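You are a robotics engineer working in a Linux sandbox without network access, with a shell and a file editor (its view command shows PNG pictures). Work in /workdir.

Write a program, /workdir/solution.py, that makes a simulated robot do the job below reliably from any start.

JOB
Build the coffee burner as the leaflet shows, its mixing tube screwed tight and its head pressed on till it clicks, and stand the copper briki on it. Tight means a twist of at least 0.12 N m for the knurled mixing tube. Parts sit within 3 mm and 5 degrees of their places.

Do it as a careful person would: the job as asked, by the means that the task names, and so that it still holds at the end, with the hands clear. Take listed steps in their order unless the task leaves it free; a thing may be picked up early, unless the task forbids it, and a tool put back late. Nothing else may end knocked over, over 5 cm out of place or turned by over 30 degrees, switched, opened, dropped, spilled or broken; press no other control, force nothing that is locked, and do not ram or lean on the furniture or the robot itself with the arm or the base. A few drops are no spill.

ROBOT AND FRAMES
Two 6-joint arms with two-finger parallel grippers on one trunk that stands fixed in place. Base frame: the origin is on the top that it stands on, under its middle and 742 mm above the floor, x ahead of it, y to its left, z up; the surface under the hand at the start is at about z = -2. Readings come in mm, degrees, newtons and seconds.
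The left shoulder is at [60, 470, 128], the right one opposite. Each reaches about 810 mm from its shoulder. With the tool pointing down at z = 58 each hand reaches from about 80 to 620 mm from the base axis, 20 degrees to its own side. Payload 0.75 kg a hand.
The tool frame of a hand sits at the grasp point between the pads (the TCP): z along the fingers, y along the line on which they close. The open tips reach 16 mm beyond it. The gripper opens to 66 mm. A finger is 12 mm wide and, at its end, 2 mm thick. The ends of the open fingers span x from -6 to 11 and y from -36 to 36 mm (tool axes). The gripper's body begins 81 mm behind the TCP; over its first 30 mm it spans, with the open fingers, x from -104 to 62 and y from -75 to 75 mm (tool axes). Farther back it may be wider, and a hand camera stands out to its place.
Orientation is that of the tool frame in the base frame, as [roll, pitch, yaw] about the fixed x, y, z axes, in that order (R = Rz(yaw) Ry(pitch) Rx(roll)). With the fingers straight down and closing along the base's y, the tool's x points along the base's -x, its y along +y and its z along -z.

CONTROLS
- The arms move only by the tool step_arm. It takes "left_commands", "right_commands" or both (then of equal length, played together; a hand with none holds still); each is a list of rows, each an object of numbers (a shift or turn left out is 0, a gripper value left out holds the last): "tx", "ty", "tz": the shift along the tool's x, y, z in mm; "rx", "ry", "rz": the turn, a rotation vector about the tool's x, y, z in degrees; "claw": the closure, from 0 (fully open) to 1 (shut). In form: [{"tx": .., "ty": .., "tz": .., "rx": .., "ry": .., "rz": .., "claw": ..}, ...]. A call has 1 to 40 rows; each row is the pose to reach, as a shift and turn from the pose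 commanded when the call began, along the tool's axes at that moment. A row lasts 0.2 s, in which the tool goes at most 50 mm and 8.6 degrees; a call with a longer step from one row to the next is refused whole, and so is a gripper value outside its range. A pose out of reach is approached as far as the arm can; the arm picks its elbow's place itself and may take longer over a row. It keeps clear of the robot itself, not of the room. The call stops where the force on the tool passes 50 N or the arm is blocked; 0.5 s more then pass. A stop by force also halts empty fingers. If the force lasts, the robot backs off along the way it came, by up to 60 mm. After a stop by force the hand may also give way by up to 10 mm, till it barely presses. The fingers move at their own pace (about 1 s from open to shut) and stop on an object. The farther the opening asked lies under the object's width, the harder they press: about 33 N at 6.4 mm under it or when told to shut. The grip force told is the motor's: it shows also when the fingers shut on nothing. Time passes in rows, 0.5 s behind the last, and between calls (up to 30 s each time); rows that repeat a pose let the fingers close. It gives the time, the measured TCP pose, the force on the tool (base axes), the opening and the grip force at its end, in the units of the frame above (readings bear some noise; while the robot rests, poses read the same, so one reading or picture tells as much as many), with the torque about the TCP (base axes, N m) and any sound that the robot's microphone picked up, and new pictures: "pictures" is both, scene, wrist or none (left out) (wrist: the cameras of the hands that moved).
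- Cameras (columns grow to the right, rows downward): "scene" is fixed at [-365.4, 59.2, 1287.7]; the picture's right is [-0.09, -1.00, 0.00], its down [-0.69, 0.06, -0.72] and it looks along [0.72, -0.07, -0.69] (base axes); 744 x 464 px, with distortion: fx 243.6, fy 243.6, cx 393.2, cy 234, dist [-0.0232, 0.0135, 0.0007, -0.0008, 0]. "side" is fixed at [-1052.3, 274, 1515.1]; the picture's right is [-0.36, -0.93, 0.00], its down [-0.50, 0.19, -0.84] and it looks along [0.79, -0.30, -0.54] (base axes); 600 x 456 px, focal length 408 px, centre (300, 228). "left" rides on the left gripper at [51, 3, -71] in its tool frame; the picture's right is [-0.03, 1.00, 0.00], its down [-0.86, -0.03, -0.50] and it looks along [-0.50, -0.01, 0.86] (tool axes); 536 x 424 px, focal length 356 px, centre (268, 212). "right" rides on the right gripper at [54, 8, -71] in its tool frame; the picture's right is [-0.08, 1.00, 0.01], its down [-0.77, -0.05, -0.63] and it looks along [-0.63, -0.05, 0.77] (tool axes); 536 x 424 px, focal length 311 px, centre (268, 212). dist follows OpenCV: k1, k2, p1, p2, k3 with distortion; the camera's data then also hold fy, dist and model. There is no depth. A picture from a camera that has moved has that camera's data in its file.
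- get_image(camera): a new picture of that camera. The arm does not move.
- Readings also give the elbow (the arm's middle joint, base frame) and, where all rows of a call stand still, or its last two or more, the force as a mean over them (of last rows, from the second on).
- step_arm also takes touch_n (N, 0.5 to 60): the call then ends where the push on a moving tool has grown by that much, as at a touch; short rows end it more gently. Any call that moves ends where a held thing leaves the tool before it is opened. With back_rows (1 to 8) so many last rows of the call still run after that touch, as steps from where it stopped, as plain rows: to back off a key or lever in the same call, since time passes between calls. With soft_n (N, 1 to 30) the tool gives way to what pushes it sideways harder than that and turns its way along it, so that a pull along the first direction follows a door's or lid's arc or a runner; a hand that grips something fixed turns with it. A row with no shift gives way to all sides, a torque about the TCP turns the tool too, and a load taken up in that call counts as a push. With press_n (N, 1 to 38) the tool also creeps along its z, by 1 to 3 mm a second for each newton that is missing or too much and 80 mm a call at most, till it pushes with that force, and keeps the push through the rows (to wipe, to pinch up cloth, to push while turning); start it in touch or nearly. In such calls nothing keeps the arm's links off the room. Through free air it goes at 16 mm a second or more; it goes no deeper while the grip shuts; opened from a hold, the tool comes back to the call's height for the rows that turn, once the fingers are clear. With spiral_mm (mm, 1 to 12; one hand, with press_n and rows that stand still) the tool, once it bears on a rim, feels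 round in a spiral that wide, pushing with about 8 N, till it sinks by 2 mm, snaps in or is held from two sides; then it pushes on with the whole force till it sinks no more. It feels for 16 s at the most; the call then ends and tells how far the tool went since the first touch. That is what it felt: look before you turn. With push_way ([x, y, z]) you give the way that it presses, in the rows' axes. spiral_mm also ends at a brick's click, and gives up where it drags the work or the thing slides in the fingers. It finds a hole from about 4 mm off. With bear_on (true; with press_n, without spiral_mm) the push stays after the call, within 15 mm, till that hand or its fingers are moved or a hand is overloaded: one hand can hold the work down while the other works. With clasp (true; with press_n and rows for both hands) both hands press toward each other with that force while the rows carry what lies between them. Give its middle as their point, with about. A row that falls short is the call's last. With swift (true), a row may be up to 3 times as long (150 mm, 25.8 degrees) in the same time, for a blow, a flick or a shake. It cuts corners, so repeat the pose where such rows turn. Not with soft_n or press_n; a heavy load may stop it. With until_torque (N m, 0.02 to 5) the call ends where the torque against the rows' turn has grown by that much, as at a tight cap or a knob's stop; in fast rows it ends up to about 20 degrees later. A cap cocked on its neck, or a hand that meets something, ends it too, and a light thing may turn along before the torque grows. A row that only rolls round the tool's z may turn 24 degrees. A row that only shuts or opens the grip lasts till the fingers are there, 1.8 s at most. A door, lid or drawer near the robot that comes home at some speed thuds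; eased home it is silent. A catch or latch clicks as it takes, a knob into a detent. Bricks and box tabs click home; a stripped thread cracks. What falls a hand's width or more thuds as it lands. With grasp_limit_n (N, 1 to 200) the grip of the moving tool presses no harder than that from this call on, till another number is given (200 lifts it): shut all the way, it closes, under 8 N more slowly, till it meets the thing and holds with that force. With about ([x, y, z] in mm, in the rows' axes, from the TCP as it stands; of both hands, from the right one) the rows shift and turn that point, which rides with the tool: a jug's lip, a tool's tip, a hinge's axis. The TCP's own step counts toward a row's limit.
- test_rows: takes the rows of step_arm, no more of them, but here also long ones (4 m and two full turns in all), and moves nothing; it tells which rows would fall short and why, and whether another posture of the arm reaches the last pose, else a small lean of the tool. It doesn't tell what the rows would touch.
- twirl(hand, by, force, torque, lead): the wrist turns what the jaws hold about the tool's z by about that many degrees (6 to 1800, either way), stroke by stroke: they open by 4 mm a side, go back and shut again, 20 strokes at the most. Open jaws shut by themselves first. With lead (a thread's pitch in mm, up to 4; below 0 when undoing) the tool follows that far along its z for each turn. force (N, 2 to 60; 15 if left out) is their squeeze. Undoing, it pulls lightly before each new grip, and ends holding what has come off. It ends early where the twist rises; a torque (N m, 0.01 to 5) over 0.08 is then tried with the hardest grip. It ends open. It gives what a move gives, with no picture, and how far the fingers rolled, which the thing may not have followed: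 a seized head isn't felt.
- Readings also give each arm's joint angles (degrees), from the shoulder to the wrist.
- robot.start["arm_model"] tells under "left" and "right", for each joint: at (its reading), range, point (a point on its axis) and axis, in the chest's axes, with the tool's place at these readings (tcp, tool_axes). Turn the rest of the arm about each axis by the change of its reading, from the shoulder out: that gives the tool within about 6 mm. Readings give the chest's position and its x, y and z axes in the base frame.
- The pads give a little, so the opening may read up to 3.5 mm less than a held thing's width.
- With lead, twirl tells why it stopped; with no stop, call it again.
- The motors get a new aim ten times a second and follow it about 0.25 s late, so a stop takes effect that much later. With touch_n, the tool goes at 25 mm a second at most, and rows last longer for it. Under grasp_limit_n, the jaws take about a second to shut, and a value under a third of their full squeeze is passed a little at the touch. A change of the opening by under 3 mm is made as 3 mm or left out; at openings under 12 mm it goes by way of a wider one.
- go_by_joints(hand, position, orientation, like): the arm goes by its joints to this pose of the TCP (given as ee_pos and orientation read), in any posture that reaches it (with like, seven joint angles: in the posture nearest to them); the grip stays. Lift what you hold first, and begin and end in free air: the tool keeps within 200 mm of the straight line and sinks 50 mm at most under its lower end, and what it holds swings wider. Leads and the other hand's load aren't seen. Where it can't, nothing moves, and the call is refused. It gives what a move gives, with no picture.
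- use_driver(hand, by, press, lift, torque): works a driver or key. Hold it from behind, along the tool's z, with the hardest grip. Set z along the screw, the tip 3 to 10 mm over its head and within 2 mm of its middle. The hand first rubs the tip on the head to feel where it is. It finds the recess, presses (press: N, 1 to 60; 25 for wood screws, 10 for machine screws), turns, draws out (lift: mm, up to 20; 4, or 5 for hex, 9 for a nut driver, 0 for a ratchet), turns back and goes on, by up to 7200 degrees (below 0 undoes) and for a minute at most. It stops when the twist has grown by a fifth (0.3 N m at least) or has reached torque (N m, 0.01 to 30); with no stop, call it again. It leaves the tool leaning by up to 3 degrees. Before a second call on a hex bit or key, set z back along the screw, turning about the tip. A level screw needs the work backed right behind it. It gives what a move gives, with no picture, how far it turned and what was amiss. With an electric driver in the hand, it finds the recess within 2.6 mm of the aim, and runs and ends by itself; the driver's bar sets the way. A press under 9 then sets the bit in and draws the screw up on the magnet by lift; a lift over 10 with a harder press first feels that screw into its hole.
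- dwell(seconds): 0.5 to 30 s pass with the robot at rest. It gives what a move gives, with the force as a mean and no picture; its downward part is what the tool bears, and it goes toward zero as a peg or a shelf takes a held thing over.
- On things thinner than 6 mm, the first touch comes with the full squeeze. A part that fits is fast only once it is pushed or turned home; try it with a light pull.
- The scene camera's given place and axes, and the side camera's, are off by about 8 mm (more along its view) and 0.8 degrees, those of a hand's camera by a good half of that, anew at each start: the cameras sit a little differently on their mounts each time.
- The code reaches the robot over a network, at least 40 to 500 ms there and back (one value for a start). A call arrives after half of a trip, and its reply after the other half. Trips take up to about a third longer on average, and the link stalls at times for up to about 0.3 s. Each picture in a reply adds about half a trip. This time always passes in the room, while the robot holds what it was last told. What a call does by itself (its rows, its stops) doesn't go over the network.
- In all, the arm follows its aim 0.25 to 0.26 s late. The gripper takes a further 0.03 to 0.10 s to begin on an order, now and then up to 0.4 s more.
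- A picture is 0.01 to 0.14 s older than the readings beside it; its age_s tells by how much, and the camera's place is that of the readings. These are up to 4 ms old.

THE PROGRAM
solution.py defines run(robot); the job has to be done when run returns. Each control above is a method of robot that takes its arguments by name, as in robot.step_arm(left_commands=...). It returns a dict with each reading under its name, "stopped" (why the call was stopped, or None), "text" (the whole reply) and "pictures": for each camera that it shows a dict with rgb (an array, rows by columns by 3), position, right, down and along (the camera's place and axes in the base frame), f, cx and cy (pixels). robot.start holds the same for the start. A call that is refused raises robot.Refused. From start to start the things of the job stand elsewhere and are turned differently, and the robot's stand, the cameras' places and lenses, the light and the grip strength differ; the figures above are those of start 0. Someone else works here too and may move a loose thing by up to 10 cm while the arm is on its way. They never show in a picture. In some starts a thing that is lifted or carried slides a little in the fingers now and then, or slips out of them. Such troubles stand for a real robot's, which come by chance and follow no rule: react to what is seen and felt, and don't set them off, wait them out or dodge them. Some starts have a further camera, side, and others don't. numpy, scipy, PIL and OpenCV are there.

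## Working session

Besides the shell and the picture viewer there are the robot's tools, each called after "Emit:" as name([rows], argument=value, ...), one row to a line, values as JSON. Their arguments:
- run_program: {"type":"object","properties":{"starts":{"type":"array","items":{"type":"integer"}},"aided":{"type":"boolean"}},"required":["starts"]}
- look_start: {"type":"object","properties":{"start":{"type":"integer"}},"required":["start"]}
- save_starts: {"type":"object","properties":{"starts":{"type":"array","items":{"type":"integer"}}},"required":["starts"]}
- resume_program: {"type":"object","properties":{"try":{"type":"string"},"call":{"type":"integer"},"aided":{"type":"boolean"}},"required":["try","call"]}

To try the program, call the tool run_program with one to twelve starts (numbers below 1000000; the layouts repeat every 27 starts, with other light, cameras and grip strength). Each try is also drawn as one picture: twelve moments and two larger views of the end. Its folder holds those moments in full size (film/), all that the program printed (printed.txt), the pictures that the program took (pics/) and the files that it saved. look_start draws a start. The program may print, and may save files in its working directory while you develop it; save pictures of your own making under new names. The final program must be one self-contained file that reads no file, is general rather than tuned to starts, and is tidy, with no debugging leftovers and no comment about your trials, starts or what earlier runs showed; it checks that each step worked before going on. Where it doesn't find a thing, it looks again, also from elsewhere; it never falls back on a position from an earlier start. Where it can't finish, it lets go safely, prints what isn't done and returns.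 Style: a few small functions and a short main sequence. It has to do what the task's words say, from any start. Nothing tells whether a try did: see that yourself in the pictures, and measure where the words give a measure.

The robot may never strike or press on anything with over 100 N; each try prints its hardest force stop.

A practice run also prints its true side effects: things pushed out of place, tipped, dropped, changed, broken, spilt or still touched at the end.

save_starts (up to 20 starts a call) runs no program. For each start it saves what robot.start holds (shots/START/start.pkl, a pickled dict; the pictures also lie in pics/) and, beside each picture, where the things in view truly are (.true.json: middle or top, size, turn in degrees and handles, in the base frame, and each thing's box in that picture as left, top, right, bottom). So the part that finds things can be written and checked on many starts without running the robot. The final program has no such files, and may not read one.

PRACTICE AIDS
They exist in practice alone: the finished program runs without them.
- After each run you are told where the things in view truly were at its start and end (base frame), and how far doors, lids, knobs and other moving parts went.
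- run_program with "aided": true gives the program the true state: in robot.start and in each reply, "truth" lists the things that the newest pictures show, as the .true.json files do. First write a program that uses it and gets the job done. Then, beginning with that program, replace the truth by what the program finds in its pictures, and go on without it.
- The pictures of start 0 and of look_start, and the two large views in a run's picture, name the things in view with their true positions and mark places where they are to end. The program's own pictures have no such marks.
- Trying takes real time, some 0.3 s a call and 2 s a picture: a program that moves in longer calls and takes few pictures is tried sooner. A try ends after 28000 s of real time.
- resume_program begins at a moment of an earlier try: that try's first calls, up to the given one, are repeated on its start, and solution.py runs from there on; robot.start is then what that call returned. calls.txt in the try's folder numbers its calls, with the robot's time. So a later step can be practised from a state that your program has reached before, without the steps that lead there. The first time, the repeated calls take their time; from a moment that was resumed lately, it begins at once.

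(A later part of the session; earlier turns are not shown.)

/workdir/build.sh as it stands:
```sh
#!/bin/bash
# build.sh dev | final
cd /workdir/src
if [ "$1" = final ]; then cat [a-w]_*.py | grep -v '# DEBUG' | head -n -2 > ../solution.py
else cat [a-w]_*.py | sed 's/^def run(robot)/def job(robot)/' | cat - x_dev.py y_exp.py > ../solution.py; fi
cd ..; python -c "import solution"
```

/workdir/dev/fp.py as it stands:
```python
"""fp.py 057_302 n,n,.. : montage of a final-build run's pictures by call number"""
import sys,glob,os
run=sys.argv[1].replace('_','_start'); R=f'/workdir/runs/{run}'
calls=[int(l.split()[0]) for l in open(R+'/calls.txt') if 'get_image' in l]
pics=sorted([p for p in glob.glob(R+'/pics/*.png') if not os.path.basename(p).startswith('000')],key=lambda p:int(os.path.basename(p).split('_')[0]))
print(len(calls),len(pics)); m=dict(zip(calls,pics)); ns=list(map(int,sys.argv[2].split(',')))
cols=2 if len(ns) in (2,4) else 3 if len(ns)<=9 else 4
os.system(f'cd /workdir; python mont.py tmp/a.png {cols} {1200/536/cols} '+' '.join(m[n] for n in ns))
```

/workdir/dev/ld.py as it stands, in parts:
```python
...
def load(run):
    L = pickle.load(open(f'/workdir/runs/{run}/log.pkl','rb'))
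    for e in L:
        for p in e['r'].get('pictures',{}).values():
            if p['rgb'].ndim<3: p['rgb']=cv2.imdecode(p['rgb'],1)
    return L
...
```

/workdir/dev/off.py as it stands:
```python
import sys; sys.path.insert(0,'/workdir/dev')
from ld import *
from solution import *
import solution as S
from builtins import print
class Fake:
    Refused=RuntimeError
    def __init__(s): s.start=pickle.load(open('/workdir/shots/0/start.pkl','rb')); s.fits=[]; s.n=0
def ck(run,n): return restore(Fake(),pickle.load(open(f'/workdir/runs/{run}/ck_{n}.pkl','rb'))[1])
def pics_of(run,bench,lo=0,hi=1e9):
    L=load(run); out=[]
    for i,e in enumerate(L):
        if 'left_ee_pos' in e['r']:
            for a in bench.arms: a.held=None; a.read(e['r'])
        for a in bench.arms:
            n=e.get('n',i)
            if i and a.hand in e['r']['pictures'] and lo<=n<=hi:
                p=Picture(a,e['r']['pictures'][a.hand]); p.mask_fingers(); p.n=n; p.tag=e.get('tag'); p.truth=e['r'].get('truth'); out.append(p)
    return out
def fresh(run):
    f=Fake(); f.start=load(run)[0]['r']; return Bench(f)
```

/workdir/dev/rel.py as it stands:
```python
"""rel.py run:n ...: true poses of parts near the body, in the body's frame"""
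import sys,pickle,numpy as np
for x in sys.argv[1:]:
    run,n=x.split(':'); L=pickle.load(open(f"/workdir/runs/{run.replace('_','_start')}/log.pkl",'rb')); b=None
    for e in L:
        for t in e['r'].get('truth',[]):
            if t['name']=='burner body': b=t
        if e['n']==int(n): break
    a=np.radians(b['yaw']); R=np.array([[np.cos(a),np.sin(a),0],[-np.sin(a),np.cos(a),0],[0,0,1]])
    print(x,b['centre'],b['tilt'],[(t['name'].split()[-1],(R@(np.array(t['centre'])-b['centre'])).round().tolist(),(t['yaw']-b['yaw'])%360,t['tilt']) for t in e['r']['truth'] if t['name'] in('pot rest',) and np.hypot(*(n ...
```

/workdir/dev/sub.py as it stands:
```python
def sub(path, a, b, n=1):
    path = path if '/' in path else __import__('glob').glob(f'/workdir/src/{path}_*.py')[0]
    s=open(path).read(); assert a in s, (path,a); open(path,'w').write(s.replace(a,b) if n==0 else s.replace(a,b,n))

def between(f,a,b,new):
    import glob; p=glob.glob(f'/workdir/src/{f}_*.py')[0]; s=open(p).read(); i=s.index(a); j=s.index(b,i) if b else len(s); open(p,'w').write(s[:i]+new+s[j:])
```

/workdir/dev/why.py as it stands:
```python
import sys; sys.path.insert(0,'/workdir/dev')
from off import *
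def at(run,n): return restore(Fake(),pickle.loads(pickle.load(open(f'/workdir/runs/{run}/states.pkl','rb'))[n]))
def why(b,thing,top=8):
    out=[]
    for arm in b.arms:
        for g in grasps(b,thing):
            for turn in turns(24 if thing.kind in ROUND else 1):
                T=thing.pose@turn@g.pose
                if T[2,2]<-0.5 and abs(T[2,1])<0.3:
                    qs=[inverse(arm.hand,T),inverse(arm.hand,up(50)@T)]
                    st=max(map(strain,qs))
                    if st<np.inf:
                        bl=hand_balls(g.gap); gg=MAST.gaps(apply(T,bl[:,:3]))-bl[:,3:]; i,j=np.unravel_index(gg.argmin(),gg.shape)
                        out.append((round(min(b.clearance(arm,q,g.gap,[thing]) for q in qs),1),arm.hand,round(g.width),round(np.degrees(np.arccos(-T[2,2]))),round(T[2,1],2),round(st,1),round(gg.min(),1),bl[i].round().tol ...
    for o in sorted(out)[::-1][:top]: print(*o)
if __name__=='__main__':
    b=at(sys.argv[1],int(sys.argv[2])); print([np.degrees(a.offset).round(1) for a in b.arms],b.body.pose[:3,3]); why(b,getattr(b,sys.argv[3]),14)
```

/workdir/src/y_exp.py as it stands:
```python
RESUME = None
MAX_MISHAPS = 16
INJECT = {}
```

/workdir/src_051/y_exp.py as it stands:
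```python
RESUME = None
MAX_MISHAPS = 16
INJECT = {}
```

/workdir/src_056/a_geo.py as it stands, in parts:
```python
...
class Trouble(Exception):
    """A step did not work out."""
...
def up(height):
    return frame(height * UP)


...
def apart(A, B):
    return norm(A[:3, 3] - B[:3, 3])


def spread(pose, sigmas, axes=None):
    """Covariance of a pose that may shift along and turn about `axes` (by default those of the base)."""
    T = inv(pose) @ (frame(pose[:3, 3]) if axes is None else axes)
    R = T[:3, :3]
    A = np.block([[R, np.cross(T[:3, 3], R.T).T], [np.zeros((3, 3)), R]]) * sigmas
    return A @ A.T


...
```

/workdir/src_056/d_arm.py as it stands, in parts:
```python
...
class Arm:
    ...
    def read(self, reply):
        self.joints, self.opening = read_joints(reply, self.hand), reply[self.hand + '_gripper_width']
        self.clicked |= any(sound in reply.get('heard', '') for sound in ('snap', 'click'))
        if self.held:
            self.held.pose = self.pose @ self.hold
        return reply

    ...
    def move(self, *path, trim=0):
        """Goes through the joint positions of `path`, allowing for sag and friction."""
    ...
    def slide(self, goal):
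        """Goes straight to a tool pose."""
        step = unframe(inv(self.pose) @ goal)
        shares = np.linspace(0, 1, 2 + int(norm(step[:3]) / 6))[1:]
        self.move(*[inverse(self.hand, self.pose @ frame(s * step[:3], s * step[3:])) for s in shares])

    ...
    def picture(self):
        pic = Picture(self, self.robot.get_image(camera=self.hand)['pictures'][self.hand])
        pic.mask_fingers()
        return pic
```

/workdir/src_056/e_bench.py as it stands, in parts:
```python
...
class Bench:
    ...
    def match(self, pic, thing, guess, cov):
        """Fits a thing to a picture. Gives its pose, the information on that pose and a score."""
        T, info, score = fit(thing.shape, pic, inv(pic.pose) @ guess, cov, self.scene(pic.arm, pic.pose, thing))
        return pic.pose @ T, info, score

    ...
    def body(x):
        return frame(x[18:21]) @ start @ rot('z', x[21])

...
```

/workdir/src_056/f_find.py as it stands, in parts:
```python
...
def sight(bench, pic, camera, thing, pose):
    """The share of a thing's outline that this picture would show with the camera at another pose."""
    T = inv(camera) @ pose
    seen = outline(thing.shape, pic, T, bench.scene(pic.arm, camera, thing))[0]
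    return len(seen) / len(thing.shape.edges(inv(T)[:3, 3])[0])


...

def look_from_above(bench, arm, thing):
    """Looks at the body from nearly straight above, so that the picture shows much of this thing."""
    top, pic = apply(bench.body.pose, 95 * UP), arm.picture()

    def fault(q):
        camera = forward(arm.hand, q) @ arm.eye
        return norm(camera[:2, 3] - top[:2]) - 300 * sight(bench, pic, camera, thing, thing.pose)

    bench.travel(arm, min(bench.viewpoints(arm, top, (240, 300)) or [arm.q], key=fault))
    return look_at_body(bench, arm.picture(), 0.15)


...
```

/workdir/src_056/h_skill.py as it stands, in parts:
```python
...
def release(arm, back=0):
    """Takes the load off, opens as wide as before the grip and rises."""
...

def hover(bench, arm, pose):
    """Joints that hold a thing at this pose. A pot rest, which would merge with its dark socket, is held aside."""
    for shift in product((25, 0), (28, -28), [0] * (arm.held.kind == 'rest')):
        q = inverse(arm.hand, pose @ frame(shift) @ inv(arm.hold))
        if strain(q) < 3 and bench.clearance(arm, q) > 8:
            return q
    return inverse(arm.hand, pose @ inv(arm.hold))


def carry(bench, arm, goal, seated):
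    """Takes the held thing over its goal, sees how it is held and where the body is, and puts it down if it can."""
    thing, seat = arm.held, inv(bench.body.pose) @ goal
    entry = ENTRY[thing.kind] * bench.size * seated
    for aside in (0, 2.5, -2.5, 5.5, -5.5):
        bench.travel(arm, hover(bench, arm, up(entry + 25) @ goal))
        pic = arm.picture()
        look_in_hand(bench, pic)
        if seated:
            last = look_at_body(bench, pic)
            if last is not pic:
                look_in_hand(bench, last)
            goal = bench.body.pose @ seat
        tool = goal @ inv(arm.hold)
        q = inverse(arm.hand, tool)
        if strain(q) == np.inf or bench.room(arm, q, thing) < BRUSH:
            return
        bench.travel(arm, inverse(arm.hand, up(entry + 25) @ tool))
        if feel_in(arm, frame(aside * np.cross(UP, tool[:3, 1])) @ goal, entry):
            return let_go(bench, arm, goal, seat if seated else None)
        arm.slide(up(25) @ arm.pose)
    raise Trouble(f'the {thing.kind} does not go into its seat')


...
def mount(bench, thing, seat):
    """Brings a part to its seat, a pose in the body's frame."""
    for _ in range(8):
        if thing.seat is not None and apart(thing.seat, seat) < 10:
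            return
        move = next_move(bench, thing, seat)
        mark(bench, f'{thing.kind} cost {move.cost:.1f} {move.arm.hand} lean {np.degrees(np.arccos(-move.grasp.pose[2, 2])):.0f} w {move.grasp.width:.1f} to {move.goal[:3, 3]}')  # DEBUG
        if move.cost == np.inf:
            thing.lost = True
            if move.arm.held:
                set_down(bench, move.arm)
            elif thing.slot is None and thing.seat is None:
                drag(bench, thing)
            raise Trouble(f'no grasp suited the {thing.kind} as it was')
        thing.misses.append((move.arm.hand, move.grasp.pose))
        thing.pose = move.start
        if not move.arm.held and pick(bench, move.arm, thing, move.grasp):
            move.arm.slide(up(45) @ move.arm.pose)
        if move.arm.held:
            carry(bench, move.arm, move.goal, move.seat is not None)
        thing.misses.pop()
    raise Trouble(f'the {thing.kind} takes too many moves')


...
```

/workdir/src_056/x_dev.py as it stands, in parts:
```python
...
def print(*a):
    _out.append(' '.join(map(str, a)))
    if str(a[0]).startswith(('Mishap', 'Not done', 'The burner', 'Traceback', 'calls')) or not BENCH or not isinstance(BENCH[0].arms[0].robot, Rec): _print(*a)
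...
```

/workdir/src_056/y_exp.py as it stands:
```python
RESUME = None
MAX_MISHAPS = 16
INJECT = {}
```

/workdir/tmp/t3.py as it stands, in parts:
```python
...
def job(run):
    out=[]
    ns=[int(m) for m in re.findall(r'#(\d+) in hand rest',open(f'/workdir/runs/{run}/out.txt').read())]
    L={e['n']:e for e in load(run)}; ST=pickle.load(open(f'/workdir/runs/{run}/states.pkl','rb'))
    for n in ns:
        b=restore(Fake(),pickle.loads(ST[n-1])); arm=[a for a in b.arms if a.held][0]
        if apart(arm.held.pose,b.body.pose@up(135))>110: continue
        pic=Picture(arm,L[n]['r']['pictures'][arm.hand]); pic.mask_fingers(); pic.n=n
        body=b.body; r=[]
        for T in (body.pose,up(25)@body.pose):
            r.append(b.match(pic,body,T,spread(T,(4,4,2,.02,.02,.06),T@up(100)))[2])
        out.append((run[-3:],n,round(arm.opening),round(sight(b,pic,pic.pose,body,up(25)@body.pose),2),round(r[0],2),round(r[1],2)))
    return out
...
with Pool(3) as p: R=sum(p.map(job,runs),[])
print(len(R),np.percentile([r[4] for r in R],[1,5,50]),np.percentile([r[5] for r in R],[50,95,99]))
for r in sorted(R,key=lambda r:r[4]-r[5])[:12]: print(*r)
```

```bash
cd /workdir; python - <<'E'
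import sys; sys.path.insert(0,'dev')
from sub import *
sub('f','def look_from_above','''def body_raised(bench, pic, height):
    """Tells whether the picture shows the body about so high off the table."""
    guess = up(height) @ bench.body.pose
    pose, _, score = bench.match(pic, bench.body, guess, spread(guess, (5, 5, 5, 0.06, 0.06, 0.06), guess @ up(95)))
    print(f'   #{pic.n} raised', round(score, 2), round(pose[2, 3] - bench.table))  # DEBUG
    return score > 0.6 and pose[2, 3] > bench.table + 11


def look_from_above''')
sub('h','def hover(','''def lift(bench, arm, height):
    """Raises the held thing. A pot rest that takes the burner up with it is lowered again and let go."""
    thing, low = arm.held, arm.pose
    at_socket = thing.kind == 'rest' and apart(thing.pose, bench.body.pose @ up(100)) < 70
    arm.slide(up(height) @ low)
    if at_socket and body_raised(bench, arm.picture(), height - 6):
        arm.slide(low)
        release(arm)
        thing.lost = True
        raise Trouble('the pot rest has wedged in its socket')


def hover(''')
sub('h','        arm.slide(up(25) @ arm.pose)\n','        lift(bench, arm, 25)\n')
sub('h','move.arm.slide(up(45) @ move.arm.pose)','lift(bench, move.arm, 45)')
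s=open('tmp/t3.py').read()
s=s.replace('''        for T in (body.pose,up(25)@body.pose):
            r.append(b.match(pic,body,T,spread(T,(4,4,2,.02,.02,.06),T@up(100)))[2])''','''        for h in (19,39):
            T=up(h)@body.pose; P,_,sc=b.match(pic,body,T,spread(T,(5,5,5,.06,.06,.06),T@up(95))); r.append(sc*(P[2,3]>b.table+11))''').replace('key=lambda r:r[4]-r[5]','key=lambda r:-max(r[4:])').replace('Pool(3)','Pool(2)').replace('[:12]','[:6]')
open('tmp/t3.py','w').write(s)
E
./build.sh; python tmp/t3.py
```

```text
179 [0. 0. 0.] [0.26 0.49 0.54]
287 673 3 0.05 0.97 0.0
287 719 3 0.05 0.7 0.0
265 587 44 0.32 0.0 0.67
287 695 3 0.05 0.64 0.0
284 565 43 0.25 0.0 0.56
286 440 3 0.3 0.0 0.53
```

```bash
cd /workdir; python - <<'E'
import sys; sys.path.insert(0,'dev')
from sub import *
between('f','def body_raised','def look_from_above','''def body_raised(bench, pic, height):
    """Tells whether the picture shows the body about so high off the table rather than on it."""
    body, high = bench.body, up(height) @ bench.body.pose
    down, raised = [bench.match(pic, body, T, spread(T, (5, 5, 80 * tilt, tilt, tilt, 0.06), T @ up(95)))[2]
                    for T, tilt in ((body.pose, 0.02), (high, 0.06))]
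    print(f'   #{pic.n} raised', round(down, 2), round(raised, 2))  # DEBUG
    return raised > max(0.6, down + 0.15) and sight(bench, pic, pic.pose, body, high) > 0.15


''')
s=open('tmp/t3.py').read()
import re
s=re.sub(r'            T=up\(h\).*','            r.append(int(body_raised(b,pic,h)))',s)
s=s.replace("        out.append((run","        body.pose=up(-19)@body.pose; r.append(int(body_raised(b,pic,19))); r=[max(r[:2]),r[2]]\n        out.append((run").split('print(len(R)')[0]+"print(len(R),'false',sum(r[4] for r in R),'true',sum(r[5] for r in R),'edge-held',sum(r[2]>30 for r in R),sum(r[5] for r in R if r[2]>30))"
open('tmp/t3.py','w').write(s)
E
./build.sh; python tmp/t3.py
```

```text
   #551 raised 0.78 0.78
   #551 raised 0.78 0.33
   #551 raised 0.39 0.78
   #581 raised 0.78 0.78
   #581 raised 0.78 0.24
   #581 raised 0.33 0.78
   #603 raised 0.79 0.79
   #603 raised 0.79 0.27
   #603 raised 0.33 0.79
   #616 raised 0.79 0.79
   #616 raised 0.79 0.25
   #616 raised 0.31 0.79
   #659 raised 0.86 0.86
   #659 raised 0.86 0.31
   #659 raised 0.44 0.86
   #697 raised 0.74 0.73
   #697 raised 0.74 0.38
   #697 raised 0.36 0.74
   #515 raised 0.0 0.0
   #515 raised 0.0 0.0
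   #515 raised 0.0 0.0
   #517 raised 0.82 0.82
   #517 raised 0.82 0.49
   #517 raised 0.3 0.82
   #547 raised 0.89 0.8
   #547 raised 0.89 0.42
   #547 raised 0.62 0.89
   #549 raised 0.76 0.76
   #549 raised 0.76 0.35
   #549 raised 0.36 0.76
   #579 raised 0.88 0.88
   #579 raised 0.88 0.36
   #579 raised 0.37 0.88
   #611 raised 0.84 0.82
   #611 raised 0.84 0.28
   #611 raised 0.47 0.84
   #762 raised 0.41 0.38
   #762 raised 0.41 0.08
   #762 raised 0.0 0.41
   #764 raised 0.85 0.85
   #764 raised 0.85 0.52
   #764 raised 0.31 0.84
   #847 raised 0.0 0.1
   #847 raised 0.0 0.14
   #847 raised 0.0 0.0
   #849 raised 0.71 0.71
   #849 raised 0.71 0.26
   #849 raised 0.38 0.71
   #564 raised 0.89 0.89
   #564 raised 0.89 0.48
   #564 raised 0.42 0.89
   #600 raised 0.75 0.74
   #600 raised 0.75 0.25
   #600 raised 0.33 0.74
   #637 raised 0.76 0.76
   #637 raised 0.76 0.23
   #637 raised 0.35 0.76
   #690 raised 0.76 0.72
   #690 raised 0.76 0.49
   #690 raised 0.52 0.76
   #467 raised 0.83 0.83
   #467 raised 0.83 0.21
   #467 raised 0.29 0.84
   #501 raised 0.79 0.42
   #501 raised 0.79 0.42
   #501 raised 0.29 0.79
   #528 raised 0.88 0.87
   #528 raised 0.88 0.56
   #528 raised 0.46 0.88
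   #545 raised 0.88 0.88
   #545 raised 0.88 0.6
   #545 raised 0.42 0.88
   #560 raised 0.87 0.87
   #560 raised 0.87 0.87
   #560 raised 0.43 0.87
   #587 raised 0.89 0.89
   #587 raised 0.89 0.64
   #587 raised 0.49 0.88
   #482 raised 0.9 0.9
   #482 raised 0.9 0.32
   #482 raised 0.25 0.9
   #514 raised 0.83 0.83
   #514 raised 0.83 0.35
   #514 raised 0.32 0.83
   #765 raised 0.71 0.7
   #765 raised 0.71 0.35
   #765 raised 0.51 0.71
   #801 raised 0.77 0.77
   #801 raised 0.77 0.35
   #801 raised 0.39 0.77
   #469 raised 0.79 0.79
   #469 raised 0.79 0.5
   #469 raised 0.29 0.79
   #503 raised 0.78 0.78
   #503 raised 0.78 0.47
   #503 raised 0.35 0.78
   #540 raised 0.93 0.72
   #540 raised 0.93 0.51
   #540 raised 0.55 0.93
   #585 raised 0.88 0.77
   #585 raised 0.88 0.45
   #585 raised 0.53 0.87
   #522 raised 0.85 0.85
   #522 raised 0.85 0.29
   #522 raised 0.29 0.86
   #572 raised 0.93 0.84
   #572 raised 0.93 0.47
   #572 raised 0.0 0.94
   #623 raised 0.87 0.87
   #623 raised 0.87 0.27
   #623 raised 0.37 0.87
   #651 raised 0.88 0.88
   #651 raised 0.88 0.75
   #651 raised 0.44 0.88
   #479 raised 0.91 0.91
   #479 raised 0.91 0.46
   #479 raised 0.48 0.9
   #518 raised 0.83 0.82
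   #518 raised 0.83 0.44
   #518 raised 0.47 0.83
   #546 raised 0.75 0.75
   #546 raised 0.75 0.31
   #546 raised 0.36 0.76
   #571 raised 0.73 0.73
   #571 raised 0.73 0.2
   #571 raised 0.34 0.73
   #550 raised 0.85 0.85
   #550 raised 0.85 0.2
   #550 raised 0.43 0.85
   #633 raised 0.75 0.75
   #633 raised 0.75 0.36
   #633 raised 0.34 0.75
   #660 raised 0.87 0.87
   #660 raised 0.87 0.86
   #660 raised 0.39 0.87
   #826 raised 0.0 0.2
   #826 raised 0.0 0.23
   #826 raised 0.0 0.0
   #476 raised 0.75 0.75
   #476 raised 0.75 0.75
   #476 raised 0.32 0.75
   #513 raised 0.81 0.81
   #513 raised 0.81 0.27
   #513 raised 0.36 0.81
   #544 raised 0.87 0.86
   #544 raised 0.87 0.27
   #544 raised 0.39 0.87
   #590 raised 0.79 0.76
   #590 raised 0.79 0.5
   #590 raised 0.52 0.79
   #444 raised 0.0 0.0
   #444 raised 0.0 0.0
   #444 raised 0.0 0.0
   #446 raised 0.77 0.77
   #446 raised 0.77 0.35
   #446 raised 0.31 0.77
   #477 raised 0.73 0.73
   #477 raised 0.73 0.34
   #477 raised 0.36 0.73
   #510 raised 0.89 0.87
   #510 raised 0.89 0.33
   #510 raised 0.56 0.89
   #545 raised 0.67 0.67
   #545 raised 0.67 0.24
   #545 raised 0.35 0.67
   #577 raised 0.0 0.0
   #577 raised 0.0 0.0
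   #577 raised 0.0 0.0
   #579 raised 0.81 0.81
   #579 raised 0.81 0.8
   #579 raised 0.34 0.81
   #477 raised 0.74 0.74
   #477 raised 0.74 0.38
   #477 raised 0.35 0.74
   #504 raised 0.82 0.82
   #504 raised 0.82 0.47
   #504 raised 0.38 0.82
   #538 raised 0.0 0.0
   #538 raised 0.0 0.01
   #538 raised 0.0 0.0
   #540 raised 0.72 0.72
   #540 raised 0.72 0.35
   #540 raised 0.26 0.72
   #578 raised 0.8 0.81
   #578 raised 0.8 0.8
   #578 raised 0.33 0.81
   #612 raised 0.0 0.0
   #612 raised 0.0 0.01
   #612 raised 0.0 0.0
   #614 raised 0.58 0.58
   #614 raised 0.58 0.14
   #614 raised 0.26 0.58
   #668 raised 0.84 0.85
   #668 raised 0.84 0.45
   #668 raised 0.35 0.84
   #696 raised 0.83 0.82
   #696 raised 0.83 0.38
   #696 raised 0.41 0.83
   #727 raised 0.87 0.85
   #727 raised 0.87 0.34
   #727 raised 0.43 0.87
   #773 raised 0.84 0.82
   #773 raised 0.84 0.32
   #773 raised 0.38 0.84
   #420 raised 0.79 0.81
   #420 raised 0.79 0.49
   #420 raised 0.48 0.82
   #452 raised 0.75 0.75
   #452 raised 0.75 0.17
   #452 raised 0.3 0.75
   #482 raised 0.87 0.87
   #482 raised 0.87 0.34
   #482 raised 0.26 0.87
   #532 raised 0.85 0.85
   #532 raised 0.85 0.29
   #532 raised 0.41 0.85
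   #565 raised 0.67 0.66
   #565 raised 0.67 0.19
   #565 raised 0.25 0.67
   #537 raised 0.74 0.74
   #537 raised 0.74 0.44
   #537 raised 0.35 0.74
   #565 raised 0.87 0.87
   #565 raised 0.87 0.56
   #565 raised 0.43 0.87
   #595 raised 0.84 0.82
   #595 raised 0.84 0.48
   #595 raised 0.44 0.83
   #628 raised 0.78 0.78
   #628 raised 0.78 0.28
   #628 raised 0.38 0.78
   #539 raised 0.86 0.86
   #539 raised 0.86 0.85
   #539 raised 0.4 0.85
   #567 raised 0.85 0.85
   #567 raised 0.85 0.33
   #567 raised 0.28 0.85
   #599 raised 0.8 0.8
   #599 raised 0.8 0.79
   #599 raised 0.33 0.8
   #631 raised 0.76 0.76
   #631 raised 0.76 0.32
   #631 raised 0.34 0.76
   #523 raised 0.86 0.86
   #523 raised 0.86 0.33
   #523 raised 0.38 0.86
   #551 raised 0.76 0.76
   #551 raised 0.76 0.29
   #551 raised 0.31 0.76
   #586 raised 0.83 0.83
   #586 raised 0.83 0.33
   #586 raised 0.43 0.84
   #617 raised 0.74 0.74
   #617 raised 0.74 0.17
   #617 raised 0.29 0.74
   #591 raised 0.0 0.0
   #591 raised 0.0 0.28
   #591 raised 0.0 0.0
   #593 raised 0.76 0.76
   #593 raised 0.76 0.21
   #593 raised 0.27 0.76
   #618 raised 0.0 0.0
   #618 raised 0.0 0.34
   #618 raised 0.0 0.0
   #620 raised 0.77 0.77
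   #620 raised 0.77 0.18
   #620 raised 0.28 0.77
   #724 raised 0.66 0.65
   #724 raised 0.66 0.3
   #724 raised 0.36 0.66
   #757 raised 0.88 0.88
   #757 raised 0.88 0.34
   #757 raised 0.29 0.88
   #789 raised 0.77 0.77
   #789 raised 0.77 0.38
   #789 raised 0.3 0.77
   #535 raised 0.88 0.88
   #535 raised 0.88 0.88
   #535 raised 0.44 0.88
   #616 raised 0.83 0.82
   #616 raised 0.83 0.31
   #616 raised 0.39 0.83
   #648 raised 0.7 0.7
   #648 raised 0.7 0.18
   #648 raised 0.28 0.7
   #680 raised 0.74 0.74
   #680 raised 0.74 0.21
   #680 raised 0.36 0.74
   #571 raised 0.73 0.73
   #571 raised 0.73 0.32
   #571 raised 0.36 0.73
   #605 raised 0.74 0.74
   #605 raised 0.74 0.47
   #605 raised 0.44 0.74
   #644 raised 0.82 0.8
   #644 raised 0.82 0.28
   #644 raised 0.35 0.82
   #500 raised 0.81 0.81
   #500 raised 0.81 0.83
   #500 raised 0.31 0.81
   #530 raised 0.78 0.78
   #530 raised 0.78 0.27
   #530 raised 0.31 0.78
   #562 raised 0.8 0.8
   #562 raised 0.8 0.22
   #562 raised 0.32 0.8
   #671 raised 0.73 0.42
   #671 raised 0.73 0.24
   #671 raised 0.5 0.74
   #558 raised 0.86 0.85
   #558 raised 0.86 0.11
   #558 raised 0.59 0.87
   #651 raised 0.75 0.76
   #651 raised 0.75 0.34
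   #651 raised 0.49 0.75
   #684 raised 0.84 0.83
   #684 raised 0.84 0.42
   #684 raised 0.38 0.83
   #713 raised 0.85 0.84
   #713 raised 0.85 0.33
   #713 raised 0.37 0.85
   #741 raised 0.83 0.83
   #741 raised 0.83 0.45
   #741 raised 0.38 0.83
   #801 raised 0.89 0.89
   #801 raised 0.89 0.28
   #801 raised 0.23 0.89
   #850 raised 0.79 0.79
   #850 raised 0.79 0.31
   #850 raised 0.33 0.79
   #939 raised 0.67 0.39
   #939 raised 0.67 0.15
   #939 raised 0.37 0.67
   #941 raised 0.77 0.77
   #941 raised 0.77 0.28
   #941 raised 0.39 0.77
   #610 raised 0.69 0.7
   #610 raised 0.69 0.4
   #610 raised 0.29 0.7
   #662 raised 0.85 0.85
   #662 raised 0.85 0.21
   #662 raised 0.35 0.85
   #692 raised 0.0 0.0
   #692 raised 0.0 0.11
   #692 raised 0.0 0.0
   #694 raised 0.68 0.68
   #694 raised 0.68 0.22
   #694 raised 0.3 0.68
   #760 raised 0.63 0.46
   #760 raised 0.63 0.19
   #760 raised 0.34 0.63
   #762 raised 0.78 0.78
   #762 raised 0.78 0.27
   #762 raised 0.31 0.78
   #823 raised 0.7 0.7
   #823 raised 0.7 0.18
   #823 raised 0.32 0.72
   #825 raised 0.87 0.87
   #825 raised 0.87 0.26
   #825 raised 0.29 0.86
   #551 raised 0.0 0.0
   #551 raised 0.0 0.0
   #551 raised 0.0 0.0
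   #662 raised 0.81 0.81
   #662 raised 0.81 0.43
   #662 raised 0.39 0.81
   #714 raised 0.72 0.72
   #714 raised 0.72 0.08
   #714 raised 0.34 0.72
   #831 raised 0.57 0.52
   #831 raised 0.57 0.16
   #831 raised 0.29 0.57
   #454 raised 0.84 0.84
   #454 raised 0.84 0.81
   #454 raised 0.39 0.84
   #483 raised 0.78 0.78
   #483 raised 0.78 0.37
   #483 raised 0.35 0.78
   #515 raised 0.76 0.76
   #515 raised 0.76 0.23
   #515 raised 0.37 0.76
   #562 raised 0.78 0.78
   #562 raised 0.78 0.35
   #562 raised 0.35 0.78
   #461 raised 0.87 0.87
   #461 raised 0.87 0.22
   #461 raised 0.44 0.87
   #496 raised 0.0 0.0
   #496 raised 0.0 0.0
   #496 raised 0.0 0.0
   #498 raised 0.71 0.71
   #498 raised 0.71 0.36
   #498 raised 0.34 0.71
   #514 raised 0.0 0.0
   #514 raised 0.0 0.12
   #514 raised 0.0 0.0
   #516 raised 0.79 0.79
   #516 raised 0.79 0.25
   #516 raised 0.34 0.79
   #548 raised 0.79 0.79
   #548 raised 0.79 0.42
   #548 raised 0.4 0.79
   #583 raised 0.81 0.81
   #583 raised 0.81 0.43
   #583 raised 0.36 0.81
   #598 raised 0.81 0.81
   #598 raised 0.81 0.28
   #598 raised 0.37 0.81
   #458 raised 0.79 0.79
   #458 raised 0.79 0.34
   #458 raised 0.34 0.79
   #485 raised 0.82 0.82
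   #485 raised 0.82 0.44
   #485 raised 0.53 0.82
   #514 raised 0.78 0.78
   #514 raised 0.78 0.22
   #514 raised 0.35 0.78
   #545 raised 0.76 0.76
   #545 raised 0.76 0.27
   #545 raised 0.29 0.76
   #440 raised 0.85 0.8
   #440 raised 0.85 0.53
   #440 raised 0.5 0.85
   #469 raised 0.71 0.72
   #469 raised 0.71 0.34
   #469 raised 0.38 0.72
   #497 raised 0.89 0.89
   #497 raised 0.89 0.39
   #497 raised 0.31 0.89
   #529 raised 0.76 0.77
   #529 raised 0.76 0.27
   #529 raised 0.33 0.76
   #536 raised 0.87 0.87
   #536 raised 0.87 0.33
   #536 raised 0.27 0.87
   #562 raised 0.86 0.85
   #562 raised 0.86 0.38
   #562 raised 0.41 0.86
   #643 raised 0.73 0.73
   #643 raised 0.73 0.48
   #643 raised 0.36 0.73
   #673 raised 0.97 0.97
   #673 raised 0.97 0.0
   #673 raised 0.0 0.97
   #675 raised 0.78 0.78
   #675 raised 0.78 0.28
   #675 raised 0.34 0.78
   #695 raised 0.96 0.64
   #695 raised 0.96 0.0
   #695 raised 0.0 0.96
   #697 raised 0.81 0.81
   #697 raised 0.81 0.28
   #697 raised 0.32 0.81
   #719 raised 0.98 0.66
   #719 raised 0.98 0.0
   #719 raised 0.0 0.98
   #436 raised 0.82 0.81
   #436 raised 0.82 0.44
   #436 raised 0.33 0.82
   #468 raised 0.75 0.75
   #468 raised 0.75 0.29
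   #468 raised 0.33 0.75
   #510 raised 0.76 0.76
   #510 raised 0.76 0.37
   #510 raised 0.38 0.76
   #535 raised 0.77 0.77
   #535 raised 0.77 0.49
   #535 raised 0.5 0.77
   #449 raised 0.79 0.73
   #449 raised 0.79 0.09
   #449 raised 0.0 0.79
   #451 raised 0.76 0.76
   #451 raised 0.76 0.21
   #451 raised 0.4 0.76
   #492 raised 0.82 0.82
   #492 raised 0.82 0.26
   #492 raised 0.41 0.82
   #540 raised 0.78 0.78
   #540 raised 0.78 0.26
   #540 raised 0.33 0.78
   #556 raised 0.78 0.78
   #556 raised 0.78 0.23
   #556 raised 0.36 0.78
   #571 raised 0.78 0.78
   #571 raised 0.78 0.27
   #571 raised 0.36 0.78
   #591 raised 0.77 0.77
   #591 raised 0.77 0.19
   #591 raised 0.34 0.77
   #604 raised 0.78 0.78
   #604 raised 0.78 0.18
   #604 raised 0.35 0.78
   #653 raised 0.0 0.0
   #653 raised 0.0 0.0
   #653 raised 0.0 0.0
   #656 raised 0.77 0.76
   #656 raised 0.77 0.17
   #656 raised 0.4 0.77
   #684 raised 0.0 0.0
   #684 raised 0.0 0.0
   #684 raised 0.0 0.0
   #686 raised 0.8 0.8
   #686 raised 0.8 0.18
   #686 raised 0.26 0.8
   #713 raised 0.0 0.0
   #713 raised 0.0 0.0
   #713 raised 0.0 0.0
   #715 raised 0.82 0.82
   #715 raised 0.82 0.35
   #715 raised 0.38 0.82
   #753 raised 0.77 0.77
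   #753 raised 0.77 0.29
   #753 raised 0.37 0.77
   #785 raised 0.0 0.0
   #785 raised 0.0 0.0
   #785 raised 0.0 0.0
   #806 raised 0.0 0.0
   #806 raised 0.0 0.0
   #806 raised 0.0 0.0
   #809 raised 0.79 0.78
   #809 raised 0.79 0.28
   #809 raised 0.52 0.79
   #826 raised 0.0 0.0
   #826 raised 0.0 0.0
   #826 raised 0.0 0.0
   #829 raised 0.84 0.83
   #829 raised 0.84 0.83
   #829 raised 0.48 0.84
   #842 raised 0.0 0.0
   #842 raised 0.0 0.0
   #842 raised 0.0 0.0
   #858 raised 0.0 0.0
   #858 raised 0.0 0.01
   #858 raised 0.0 0.0
   #882 raised 0.0 0.0
   #882 raised 0.0 0.0
   #882 raised 0.0 0.0
179 false 0 true 146 edge-held 110 107
```

```bash
cd /workdir; cat >> dev/off.py <<'E'
import os
if not os.environ.get('V'): S.print=lambda *a:None
E
./build.sh; rm -rf src_058; cp -r src src_058
```

```text
(no output)
```

Emit:
run_program(starts=[304,305,306,307,308,309,310,311], aided=true)

```text
start 304: the program ran to its end; ended at 1409 s after 716 calls; force stops 0; side effects: none; picture: runs/058_start304/film.png
truly, at the start (base frame, mm): burner body middle [185.0, 116.0, 52.0], turned -77.0 degrees; flame cap middle [268.0, 411.0, 4.0], turned 24.0 degrees; pot rest middle [11.0, -127.0, 36.0], turned -89.0 degrees; pot rest middle [45.0, -127.0, 36.0], turned -89.0 degrees; pot rest middle [80.0, -126.0, 36.0], turned -89.0 degrees; pot rest middle [115.0, -126.0, 36.0], turned -89.0 degrees; copper briki middle [211.0, -27.0, 40.0], turned 163.0 degrees; knurled mixing tube middle [330.0, 37.0, 9.0], turned 28.0 degrees; burner head middle [314.0, 204.0, 5.0], turned 133.0 degrees; leaflet middle [489.0, 31.0, 134.0], turned -98.0 degrees; pot rest rack middle [63.0, -141.0, 8.0], turned -89.0 degrees
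truly, at the end (base frame, mm): burner body middle [183.0, 117.0, 52.0], turned -77.0 degrees; flame cap middle [184.0, 117.0, 133.0], turned 67.0 degrees; pot rest middle [216.0, 126.0, 120.0], turned 12.0 degrees; pot rest middle [191.0, 84.0, 120.0], turned -77.0 degrees; pot rest middle [175.0, 151.0, 120.0], turned 103.0 degrees; pot rest middle [150.0, 110.0, 120.0], turned -167.0 degrees; copper briki middle [192.0, 80.0, 195.0], turned -77.0 degrees; knurled mixing tube middle [183.0, 117.0, 107.0], turned 40.0 degrees; burner head middle [183.0, 117.0, 125.0], turned 101.0 degrees; cappuccino cup middle [496.0, 596.0, 30.0], turned -66.0 degrees; ouzo glass middle [570.0, -411.0, 53.0], turned -32.0 degrees
Mishap: the tube slipped out of the fingers
The burner is built and the briki is on it.
calls 716 cpu 111

start 305: the program ran to its end; ended at 1143 s after 640 calls; force stops 0; side effects: none; picture: runs/058_start305/film.png
truly, at the start (base frame, mm): burner body middle [283.0, -116.0, 49.0], turned 99.0 degrees; flame cap middle [261.0, 44.0, -2.0], turned -53.0 degrees; pot rest middle [27.0, -153.0, 31.0], turned -109.0 degrees; pot rest middle [62.0, -165.0, 31.0], turned -109.0 degrees; pot rest middle [97.0, -178.0, 31.0], turned -109.0 degrees; pot rest middle [132.0, -190.0, 31.0], turned -109.0 degrees; copper briki middle [269.0, -389.0, 36.0], turned -57.0 degrees; knurled mixing tube middle [176.0, 179.0, 2.0], turned 34.0 degrees; burner head middle [119.0, -38.0, -1.0], turned -97.0 degrees; cappuccino cup middle [529.0, 506.0, 24.0], turned -56.0 degrees; wine jug middle [448.0, 794.0, 53.0], turned -33.0 degrees; leaflet middle [493.0, -46.0, 130.0], turned -80.0 degrees
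truly, at the end (base frame, mm): burner body middle [282.0, -116.0, 49.0], turned 99.0 degrees; flame cap middle [283.0, -116.0, 135.0], turned -70.0 degrees; pot rest middle [277.0, -81.0, 120.0], turned 99.0 degrees; pot rest middle [317.0, -111.0, 121.0], turned 9.0 degrees; pot rest middle [248.0, -122.0, 121.0], turned -171.0 degrees; pot rest middle [289.0, -151.0, 121.0], turned -81.0 degrees; copper briki middle [276.0, -75.0, 200.0], turned 99.0 degrees; knurled mixing tube middle [282.0, -116.0, 107.0], turned 143.0 degrees; burner head middle [282.0, -116.0, 127.0], turned -117.0 degrees; cappuccino cup middle [529.0, 506.0, 24.0], turned -56.0 degrees; pot rest rack middle [74.0, -193.0, 2.0], turned -109.0 degrees
The burner is built and the briki is on it.
calls 640 cpu 80

start 306: the program ran to its end; ended at 1155 s after 669 calls; force stops 1, the hardest at 50 N; side effects: none; picture: runs/058_start306/film.png
truly, at the start (base frame, mm): burner body middle [254.0, 60.0, 49.0], turned 29.0 degrees; flame cap middle [117.0, 201.0, -1.0], turned 123.0 degrees; pot rest middle [321.0, -165.0, 32.0], turned -175.0 degrees; pot rest middle [324.0, -201.0, 32.0], turned -175.0 degrees; pot rest middle [327.0, -237.0, 32.0], turned -175.0 degrees; pot rest middle [330.0, -273.0, 32.0], turned -175.0 degrees; copper briki middle [166.0, -189.0, 37.0], turned 13.0 degrees; knurled mixing tube middle [88.0, 26.0, 4.0], turned -73.0 degrees; burner head middle [-3.0, 192.0, 1.0], turned -151.0 degrees; pot rest rack middle [311.0, -220.0, 4.0], turned -175.0 degrees; leaflet middle [513.0, -70.0, 132.0], turned -95.0 degrees; ouzo glass middle [556.0, -544.0, 42.0], turned -125.0 degrees
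truly, at the end (base frame, mm): burner body middle [251.0, 62.0, 49.0], turned 30.0 degrees; flame cap middle [251.0, 62.0, 133.0], turned 138.0 degrees; pot rest middle [268.0, 32.0, 119.0], turned -60.0 degrees; pot rest middle [221.0, 45.0, 119.0], turned -150.0 degrees; pot rest middle [234.0, 92.0, 119.0], turned 120.0 degrees; pot rest middle [281.0, 79.0, 119.0], turned 30.0 degrees; copper briki middle [285.0, 82.0, 196.0], turned 29.0 degrees; knurled mixing tube middle [251.0, 62.0, 105.0], turned 136.0 degrees; burner head middle [251.0, 62.0, 125.0], turned -105.0 degrees; pot rest rack middle [309.0, -221.0, 4.0], turned -175.0 degrees; ouzo glass middle [556.0, -544.0, 42.0], turned -125.0 degrees
Mishap: the left arm fell short (stopped in row 4 (left hand): the force on the tool passed its limit at 50 N (the readings are from after the stop); the commanded pose is now the measured one)
The burner is built and the briki is on it.
calls 669 cpu 83

start 307: the program ran to its end; ended at 1151 s after 712 calls; force stops 0; side effects: none; picture: runs/058_start307/film.png
truly, at the start (base frame, mm): burner body middle [238.0, 103.0, 45.0], turned 135.0 degrees; flame cap middle [-6.0, 282.0, -2.0], turned -109.0 degrees; pot rest middle [315.0, -204.0, 29.0], turned 168.0 degrees; pot rest middle [307.0, -237.0, 29.0], turned 168.0 degrees; pot rest middle [300.0, -270.0, 29.0], turned 167.0 degrees; pot rest middle [293.0, -304.0, 29.0], turned 168.0 degrees; copper briki middle [244.0, -104.0, 33.0], turned 14.0 degrees; knurled mixing tube middle [86.0, -24.0, 2.0], turned -56.0 degrees; burner head middle [75.0, 136.0, -1.0], turned -115.0 degrees; leaflet middle [500.0, 8.0, 130.0], turned -85.0 degrees; pot rest rack middle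 [290.0, -251.0, 2.0], turned 168.0 degrees; ouzo glass middle [553.0, -488.0, 44.0], turned -90.0 degrees
truly, at the end (base frame, mm): burner body middle [237.0, 108.0, 45.0], turned 131.0 degrees; flame cap middle [238.0, 108.0, 124.0], turned -176.0 degrees; pot rest middle [216.0, 132.0, 111.0], turned 132.0 degrees; pot rest middle [262.0, 129.0, 111.0], turned 41.0 degrees; pot rest middle [213.0, 86.0, 111.0], turned -139.0 degrees; pot rest middle [259.0, 83.0, 111.0], turned -49.0 degrees; copper briki middle [213.0, 135.0, 184.0], turned 131.0 degrees; knurled mixing tube middle [237.0, 108.0, 98.0], turned 117.0 degrees; burner head middle [237.0, 108.0, 117.0], turned -89.0 degrees; pot rest rack middle [288.0, -253.0, 2.0], turned 168.0 degrees; cappuccino cup middle [528.0, 487.0, 28.0], turned -123.0 degrees; ouzo glass middle [553.0, -488.0, 44.0], turned -90.0 degrees
The burner is built and the briki is on it.
calls 712 cpu 87

start 308: the program ran to its end; ended at 1018 s after 630 calls; force stops 0; side effects: none; picture: runs/058_start308/film.png
truly, at the start (base frame, mm): burner body middle [213.0, 19.0, 50.0], turned 29.0 degrees; flame cap middle [132.0, 262.0, 3.0], turned 70.0 degrees; pot rest middle [193.0, -193.0, 34.0], turned -55.0 degrees; pot rest middle [220.0, -173.0, 34.0], turned -54.0 degrees; pot rest middle [248.0, -153.0, 34.0], turned -54.0 degrees; pot rest middle [275.0, -134.0, 34.0], turned -54.0 degrees; copper briki middle [47.0, -230.0, 38.0], turned 88.0 degrees; knurled mixing tube middle [6.0, 248.0, 8.0], turned 160.0 degrees; burner head middle [214.0, 173.0, 4.0], turned 122.0 degrees; leaflet middle [479.0, 76.0, 130.0], turned -100.0 degrees; pot rest rack middle [242.0, -174.0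, 7.0], turned -54.0 degrees; ouzo glass middle [520.0, -509.0, 46.0], turned -91.0 degrees
truly, at the end (base frame, mm): burner body middle [210.0, 27.0, 50.0], turned 23.0 degrees; flame cap middle [210.0, 27.0, 129.0], turned -175.0 degrees; pot rest middle [180.0, 15.0, 115.0], turned -157.0 degrees; pot rest middle [197.0, 56.0, 115.0], turned 113.0 degrees; pot rest middle [223.0, -3.0, 115.0], turned -67.0 degrees; pot rest middle [240.0, 39.0, 115.0], turned 23.0 degrees; copper briki middle [246.0, 41.0, 188.0], turned 23.0 degrees; knurled mixing tube middle [210.0, 27.0, 102.0], turned -141.0 degrees; burner head middle [210.0, 27.0, 121.0], turned 101.0 degrees; ouzo glass middle [520.0, -509.0, 46.0], turned -91.0 degrees; pot rest rack middle [239.0, -179.0, 7.0], turned -54.0 degrees; cappuccino cup middle [558.0, 545.0, 34.0], turned -135.0 degrees
The burner is built and the briki is on it.
calls 630 cpu 82

start 309: the program ran to its end; ended at 1406 s after 884 calls; force stops 0; side effects: none; picture: runs/058_start309/film.png
truly, at the start (base frame, mm): burner body middle [225.0, -105.0, 50.0], turned -170.0 degrees; flame cap middle [128.0, 55.0, -1.0], turned 128.0 degrees; pot rest middle [214.0, -429.0, 32.0], turned -89.0 degrees; pot rest middle [251.0, -428.0, 32.0], turned -89.0 degrees; pot rest middle [288.0, -427.0, 32.0], turned -89.0 degrees; pot rest middle [324.0, -426.0, 32.0], turned -89.0 degrees; copper briki middle [149.0, -258.0, 37.0], turned 175.0 degrees; knurled mixing tube middle [252.0, 43.0, 4.0], turned 19.0 degrees; burner head middle [157.0, 281.0, 0.0], turned 130.0 degrees; cappuccino cup middle [415.0, 467.0, 28.0], turned -105.0 degrees; pot rest rack middle [270.0, -442.0, 3.0], turned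 -89.0 degrees; wine jug middle [409.0, 791.0, 53.0], turned -30.0 degrees; ouzo glass middle [604.0, -484.0, 41.0], turned -56.0 degrees; leaflet middle [429.0, 79.0, 127.0], turned -78.0 degrees
truly, at the end (base frame, mm): burner body middle [225.0, -106.0, 50.0], turned -170.0 degrees; flame cap middle [225.0, -106.0, 135.0], turned 60.0 degrees; pot rest middle [219.0, -72.0, 120.0], turned 100.0 degrees; pot rest middle [190.0, -113.0, 120.0], turned -170.0 degrees; pot rest middle [232.0, -142.0, 121.0], turned -80.0 degrees; copper briki middle [184.0, -112.0, 199.0], turned -170.0 degrees; knurled mixing tube middle [225.0, -106.0, 107.0], turned -24.0 degrees; burner head middle [225.0, -106.0, 127.0], turned -39.0 degrees; pot rest rack middle [263.0, -443.0, 3.0], turned -89.0 degrees; cappuccino cup middle [415.0, 467.0, 28.0], turned -105.0 degrees
Mishap: the tube slipped out of the fingers
Mishap: the cap slipped out of the fingers
The burner is built and the briki is on it.
calls 884 cpu 124

start 310: the program ran to its end; ended at 1457 s after 750 calls; force stops 0; side effects: none; picture: runs/058_start310/film.png
truly, at the start (base frame, mm): burner body middle [222.0, 117.0, 52.0], turned 30.0 degrees; flame cap middle [126.0, 338.0, 1.0], turned 34.0 degrees; pot rest middle [351.0, -308.0, 34.0], turned -45.0 degrees; pot rest middle [377.0, -282.0, 34.0], turned -46.0 degrees; pot rest middle [403.0, -257.0, 34.0], turned -45.0 degrees; pot rest middle [429.0, -231.0, 34.0], turned -45.0 degrees; copper briki middle [158.0, -159.0, 39.0], turned 167.0 degrees; knurled mixing tube middle [186.0, -33.0, 6.0], turned -62.0 degrees; burner head middle [73.0, 58.0, 3.0], turned 20.0 degrees; leaflet middle [447.0, 84.0,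 136.0], turned -76.0 degrees; pot rest rack middle [400.0, -280.0, 6.0], turned -45.0 degrees; ouzo glass middle [605.0, -505.0, 45.0], turned -35.0 degrees
truly, at the end (base frame, mm): burner body middle [221.0, 118.0, 52.0], turned 30.0 degrees; flame cap middle [221.0, 118.0, 136.0], turned -86.0 degrees; pot rest middle [203.0, 148.0, 122.0], turned 120.0 degrees; pot rest middle [191.0, 100.0, 122.0], turned -150.0 degrees; pot rest middle [238.0, 88.0, 122.0], turned -60.0 degrees; copper briki middle [255.0, 137.0, 199.0], turned 30.0 degrees; knurled mixing tube middle [221.0, 118.0, 108.0], turned 107.0 degrees; burner head middle [221.0, 118.0, 128.0], turned -114.0 degrees; cappuccino cup middle [376.0, 620.0, 29.0], turned -140.0 degrees; pot rest rack middle [399.0, -281.0, 6.0], turned -45.0 degrees
Mishap: the head slipped out of the fingers
The burner is built and the briki is on it.
calls 750 cpu 97

start 311: the program ran to its end; ended at 1200 s after 723 calls; force stops 1, the hardest at 50 N; side effects: none; picture: runs/058_start311/film.png
truly, at the start (base frame, mm): burner body middle [290.0, -8.0, 49.0], turned -73.0 degrees; flame cap middle [261.0, 146.0, -2.0], turned 153.0 degrees; pot rest middle [51.0, -240.0, 32.0], turned -38.0 degrees; pot rest middle [73.0, -211.0, 32.0], turned -38.0 degrees; pot rest middle [96.0, -182.0, 32.0], turned -38.0 degrees; pot rest middle [118.0, -153.0, 32.0], turned -38.0 degrees; copper briki middle [242.0, -218.0, 36.0], turned 81.0 degrees; knurled mixing tube middle [27.0, 231.0, 3.0], turned 73.0 degrees; burner head middle [136.0, 53.0, -1.0], turned 14.0 degrees; cappuccino cup middle [568.0, 471.0, 26.0], turned -141.0 degrees; ouzo glass middle [604.0, -477.0, 44.0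], turned -21.0 degrees; pot rest rack middle [96.0, -205.0, 3.0], turned -38.0 degrees; wine jug middle [516.0, 815.0, 50.0], turned -38.0 degrees
truly, at the end (base frame, mm): burner body middle [247.0, 19.0, 49.0], turned -76.0 degrees; flame cap middle [247.0, 19.0, 135.0], turned 44.0 degrees; pot rest middle [239.0, 53.0, 120.0], turned 104.0 degrees; pot rest middle [212.0, 12.0, 120.0], turned -166.0 degrees; pot rest middle [255.0, -15.0, 120.0], turned -76.0 degrees; pot rest middle [280.0, 28.0, 120.0], turned 14.0 degrees; copper briki middle [257.0, -21.0, 199.0], turned -76.0 degrees; knurled mixing tube middle [247.0, 19.0, 106.0], turned -107.0 degrees; burner head middle [247.0, 19.0, 126.0], turned -46.0 degrees; pot rest rack middle [96.0, -208.0, 3.0], turned -38.0 degrees
Mishap: the left arm fell short (stopped in row 3 (left hand): the force on the tool passed its limit at 50 N (the readings are from after the stop); the commanded pose is now the measured one)
The burner is built and the briki is on it.
calls 723 cpu 121
```

```bash
cd /workdir; for r in 306 311; do grep -B7 -A3 'Mishap' runs/058_start$r/out.txt | cut -c1-150; done; python - <<'E'
import pickle,numpy as np
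L=pickle.load(open('/workdir/runs/058_start311/log.pkl','rb')); last=None
for e in L:
    for t in e['r'].get('truth',[]):
        if t['name']=='burner body':
            c=np.array(t['centre'])
            if last is not None and np.abs(c-last).max()>2: print(e['n'],e['name'],c,t['yaw'],t['tilt'])
            last=c
E
```

```text
   seat head [ 0.78 -0.04 -0.39  0.15  0.82 -0.01]
== #420 press left 31
   #423 look body 0.86 [ 0.02 -0.03 -0.03] [-0.02 -0.03  0.01] 1
   #429 down [-0.7  -0.04 -0.91  0.13 -0.01 -0.07]
      press 12 [0.7, -1.3, 10.6] [ -0.42  -4.91 138.27]
      press 20 [0.2, -1.3, 18.6] [ -0.43  -4.65 138.08]
   #433 heard: snap
Mishap: the left arm fell short (stopped in row 4 (left hand): the force on the tool passed its limit at 50 N (the readings are from after the stop); 
   !! #433 ["left joints allow a turn about the tool's z of: [170.0, -170.0]", 'heard: snap', 'stops so far: 1, the hardest at 50 N', 'stopped in row 
== #435 press left 31
   #439 look body 0.86 [-0.09 -0.21 -0.19] [-0.03 -0.03 -0.01] 1
== #458 press left 31
   #461 look body 0.82 [ 0.08  0.33 -0.3 ] [-0.02  0.03 -0.  ] 1
   #468 down [ 0.08 -0.52 -0.35 -0.09  0.23 -0.06]
      press 12 [2.6, -5.2, 12.4] [  4.15   0.31 138.64]
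      press 20 [2.3, -4.7, 20.6] [  4.36   0.31 138.44]
      press 27 [-0.4, 0.7, 23.2] [  4.24   0.44 137.44]
   #473 heard: snap
Mishap: the left arm fell short (stopped in row 3 (left hand): the force on the tool passed its limit at 50 N (the readings are from after the stop); 
   !! #473 ["left joints allow a turn about the tool's z of: [170.0, -170.0]", 'heard: snap', 'stops so far: 1, the hardest at 50 N', 'stopped in row 
== #475 press left 31
   #479 look body 0.83 [-0.21  0.19  0.12] [ 0.01  0.02 -0.  ] 1
41 step_arm [245.  18.  49.] -73.0 0
100 step_arm [250.  14.  49.] -76.0 0
```

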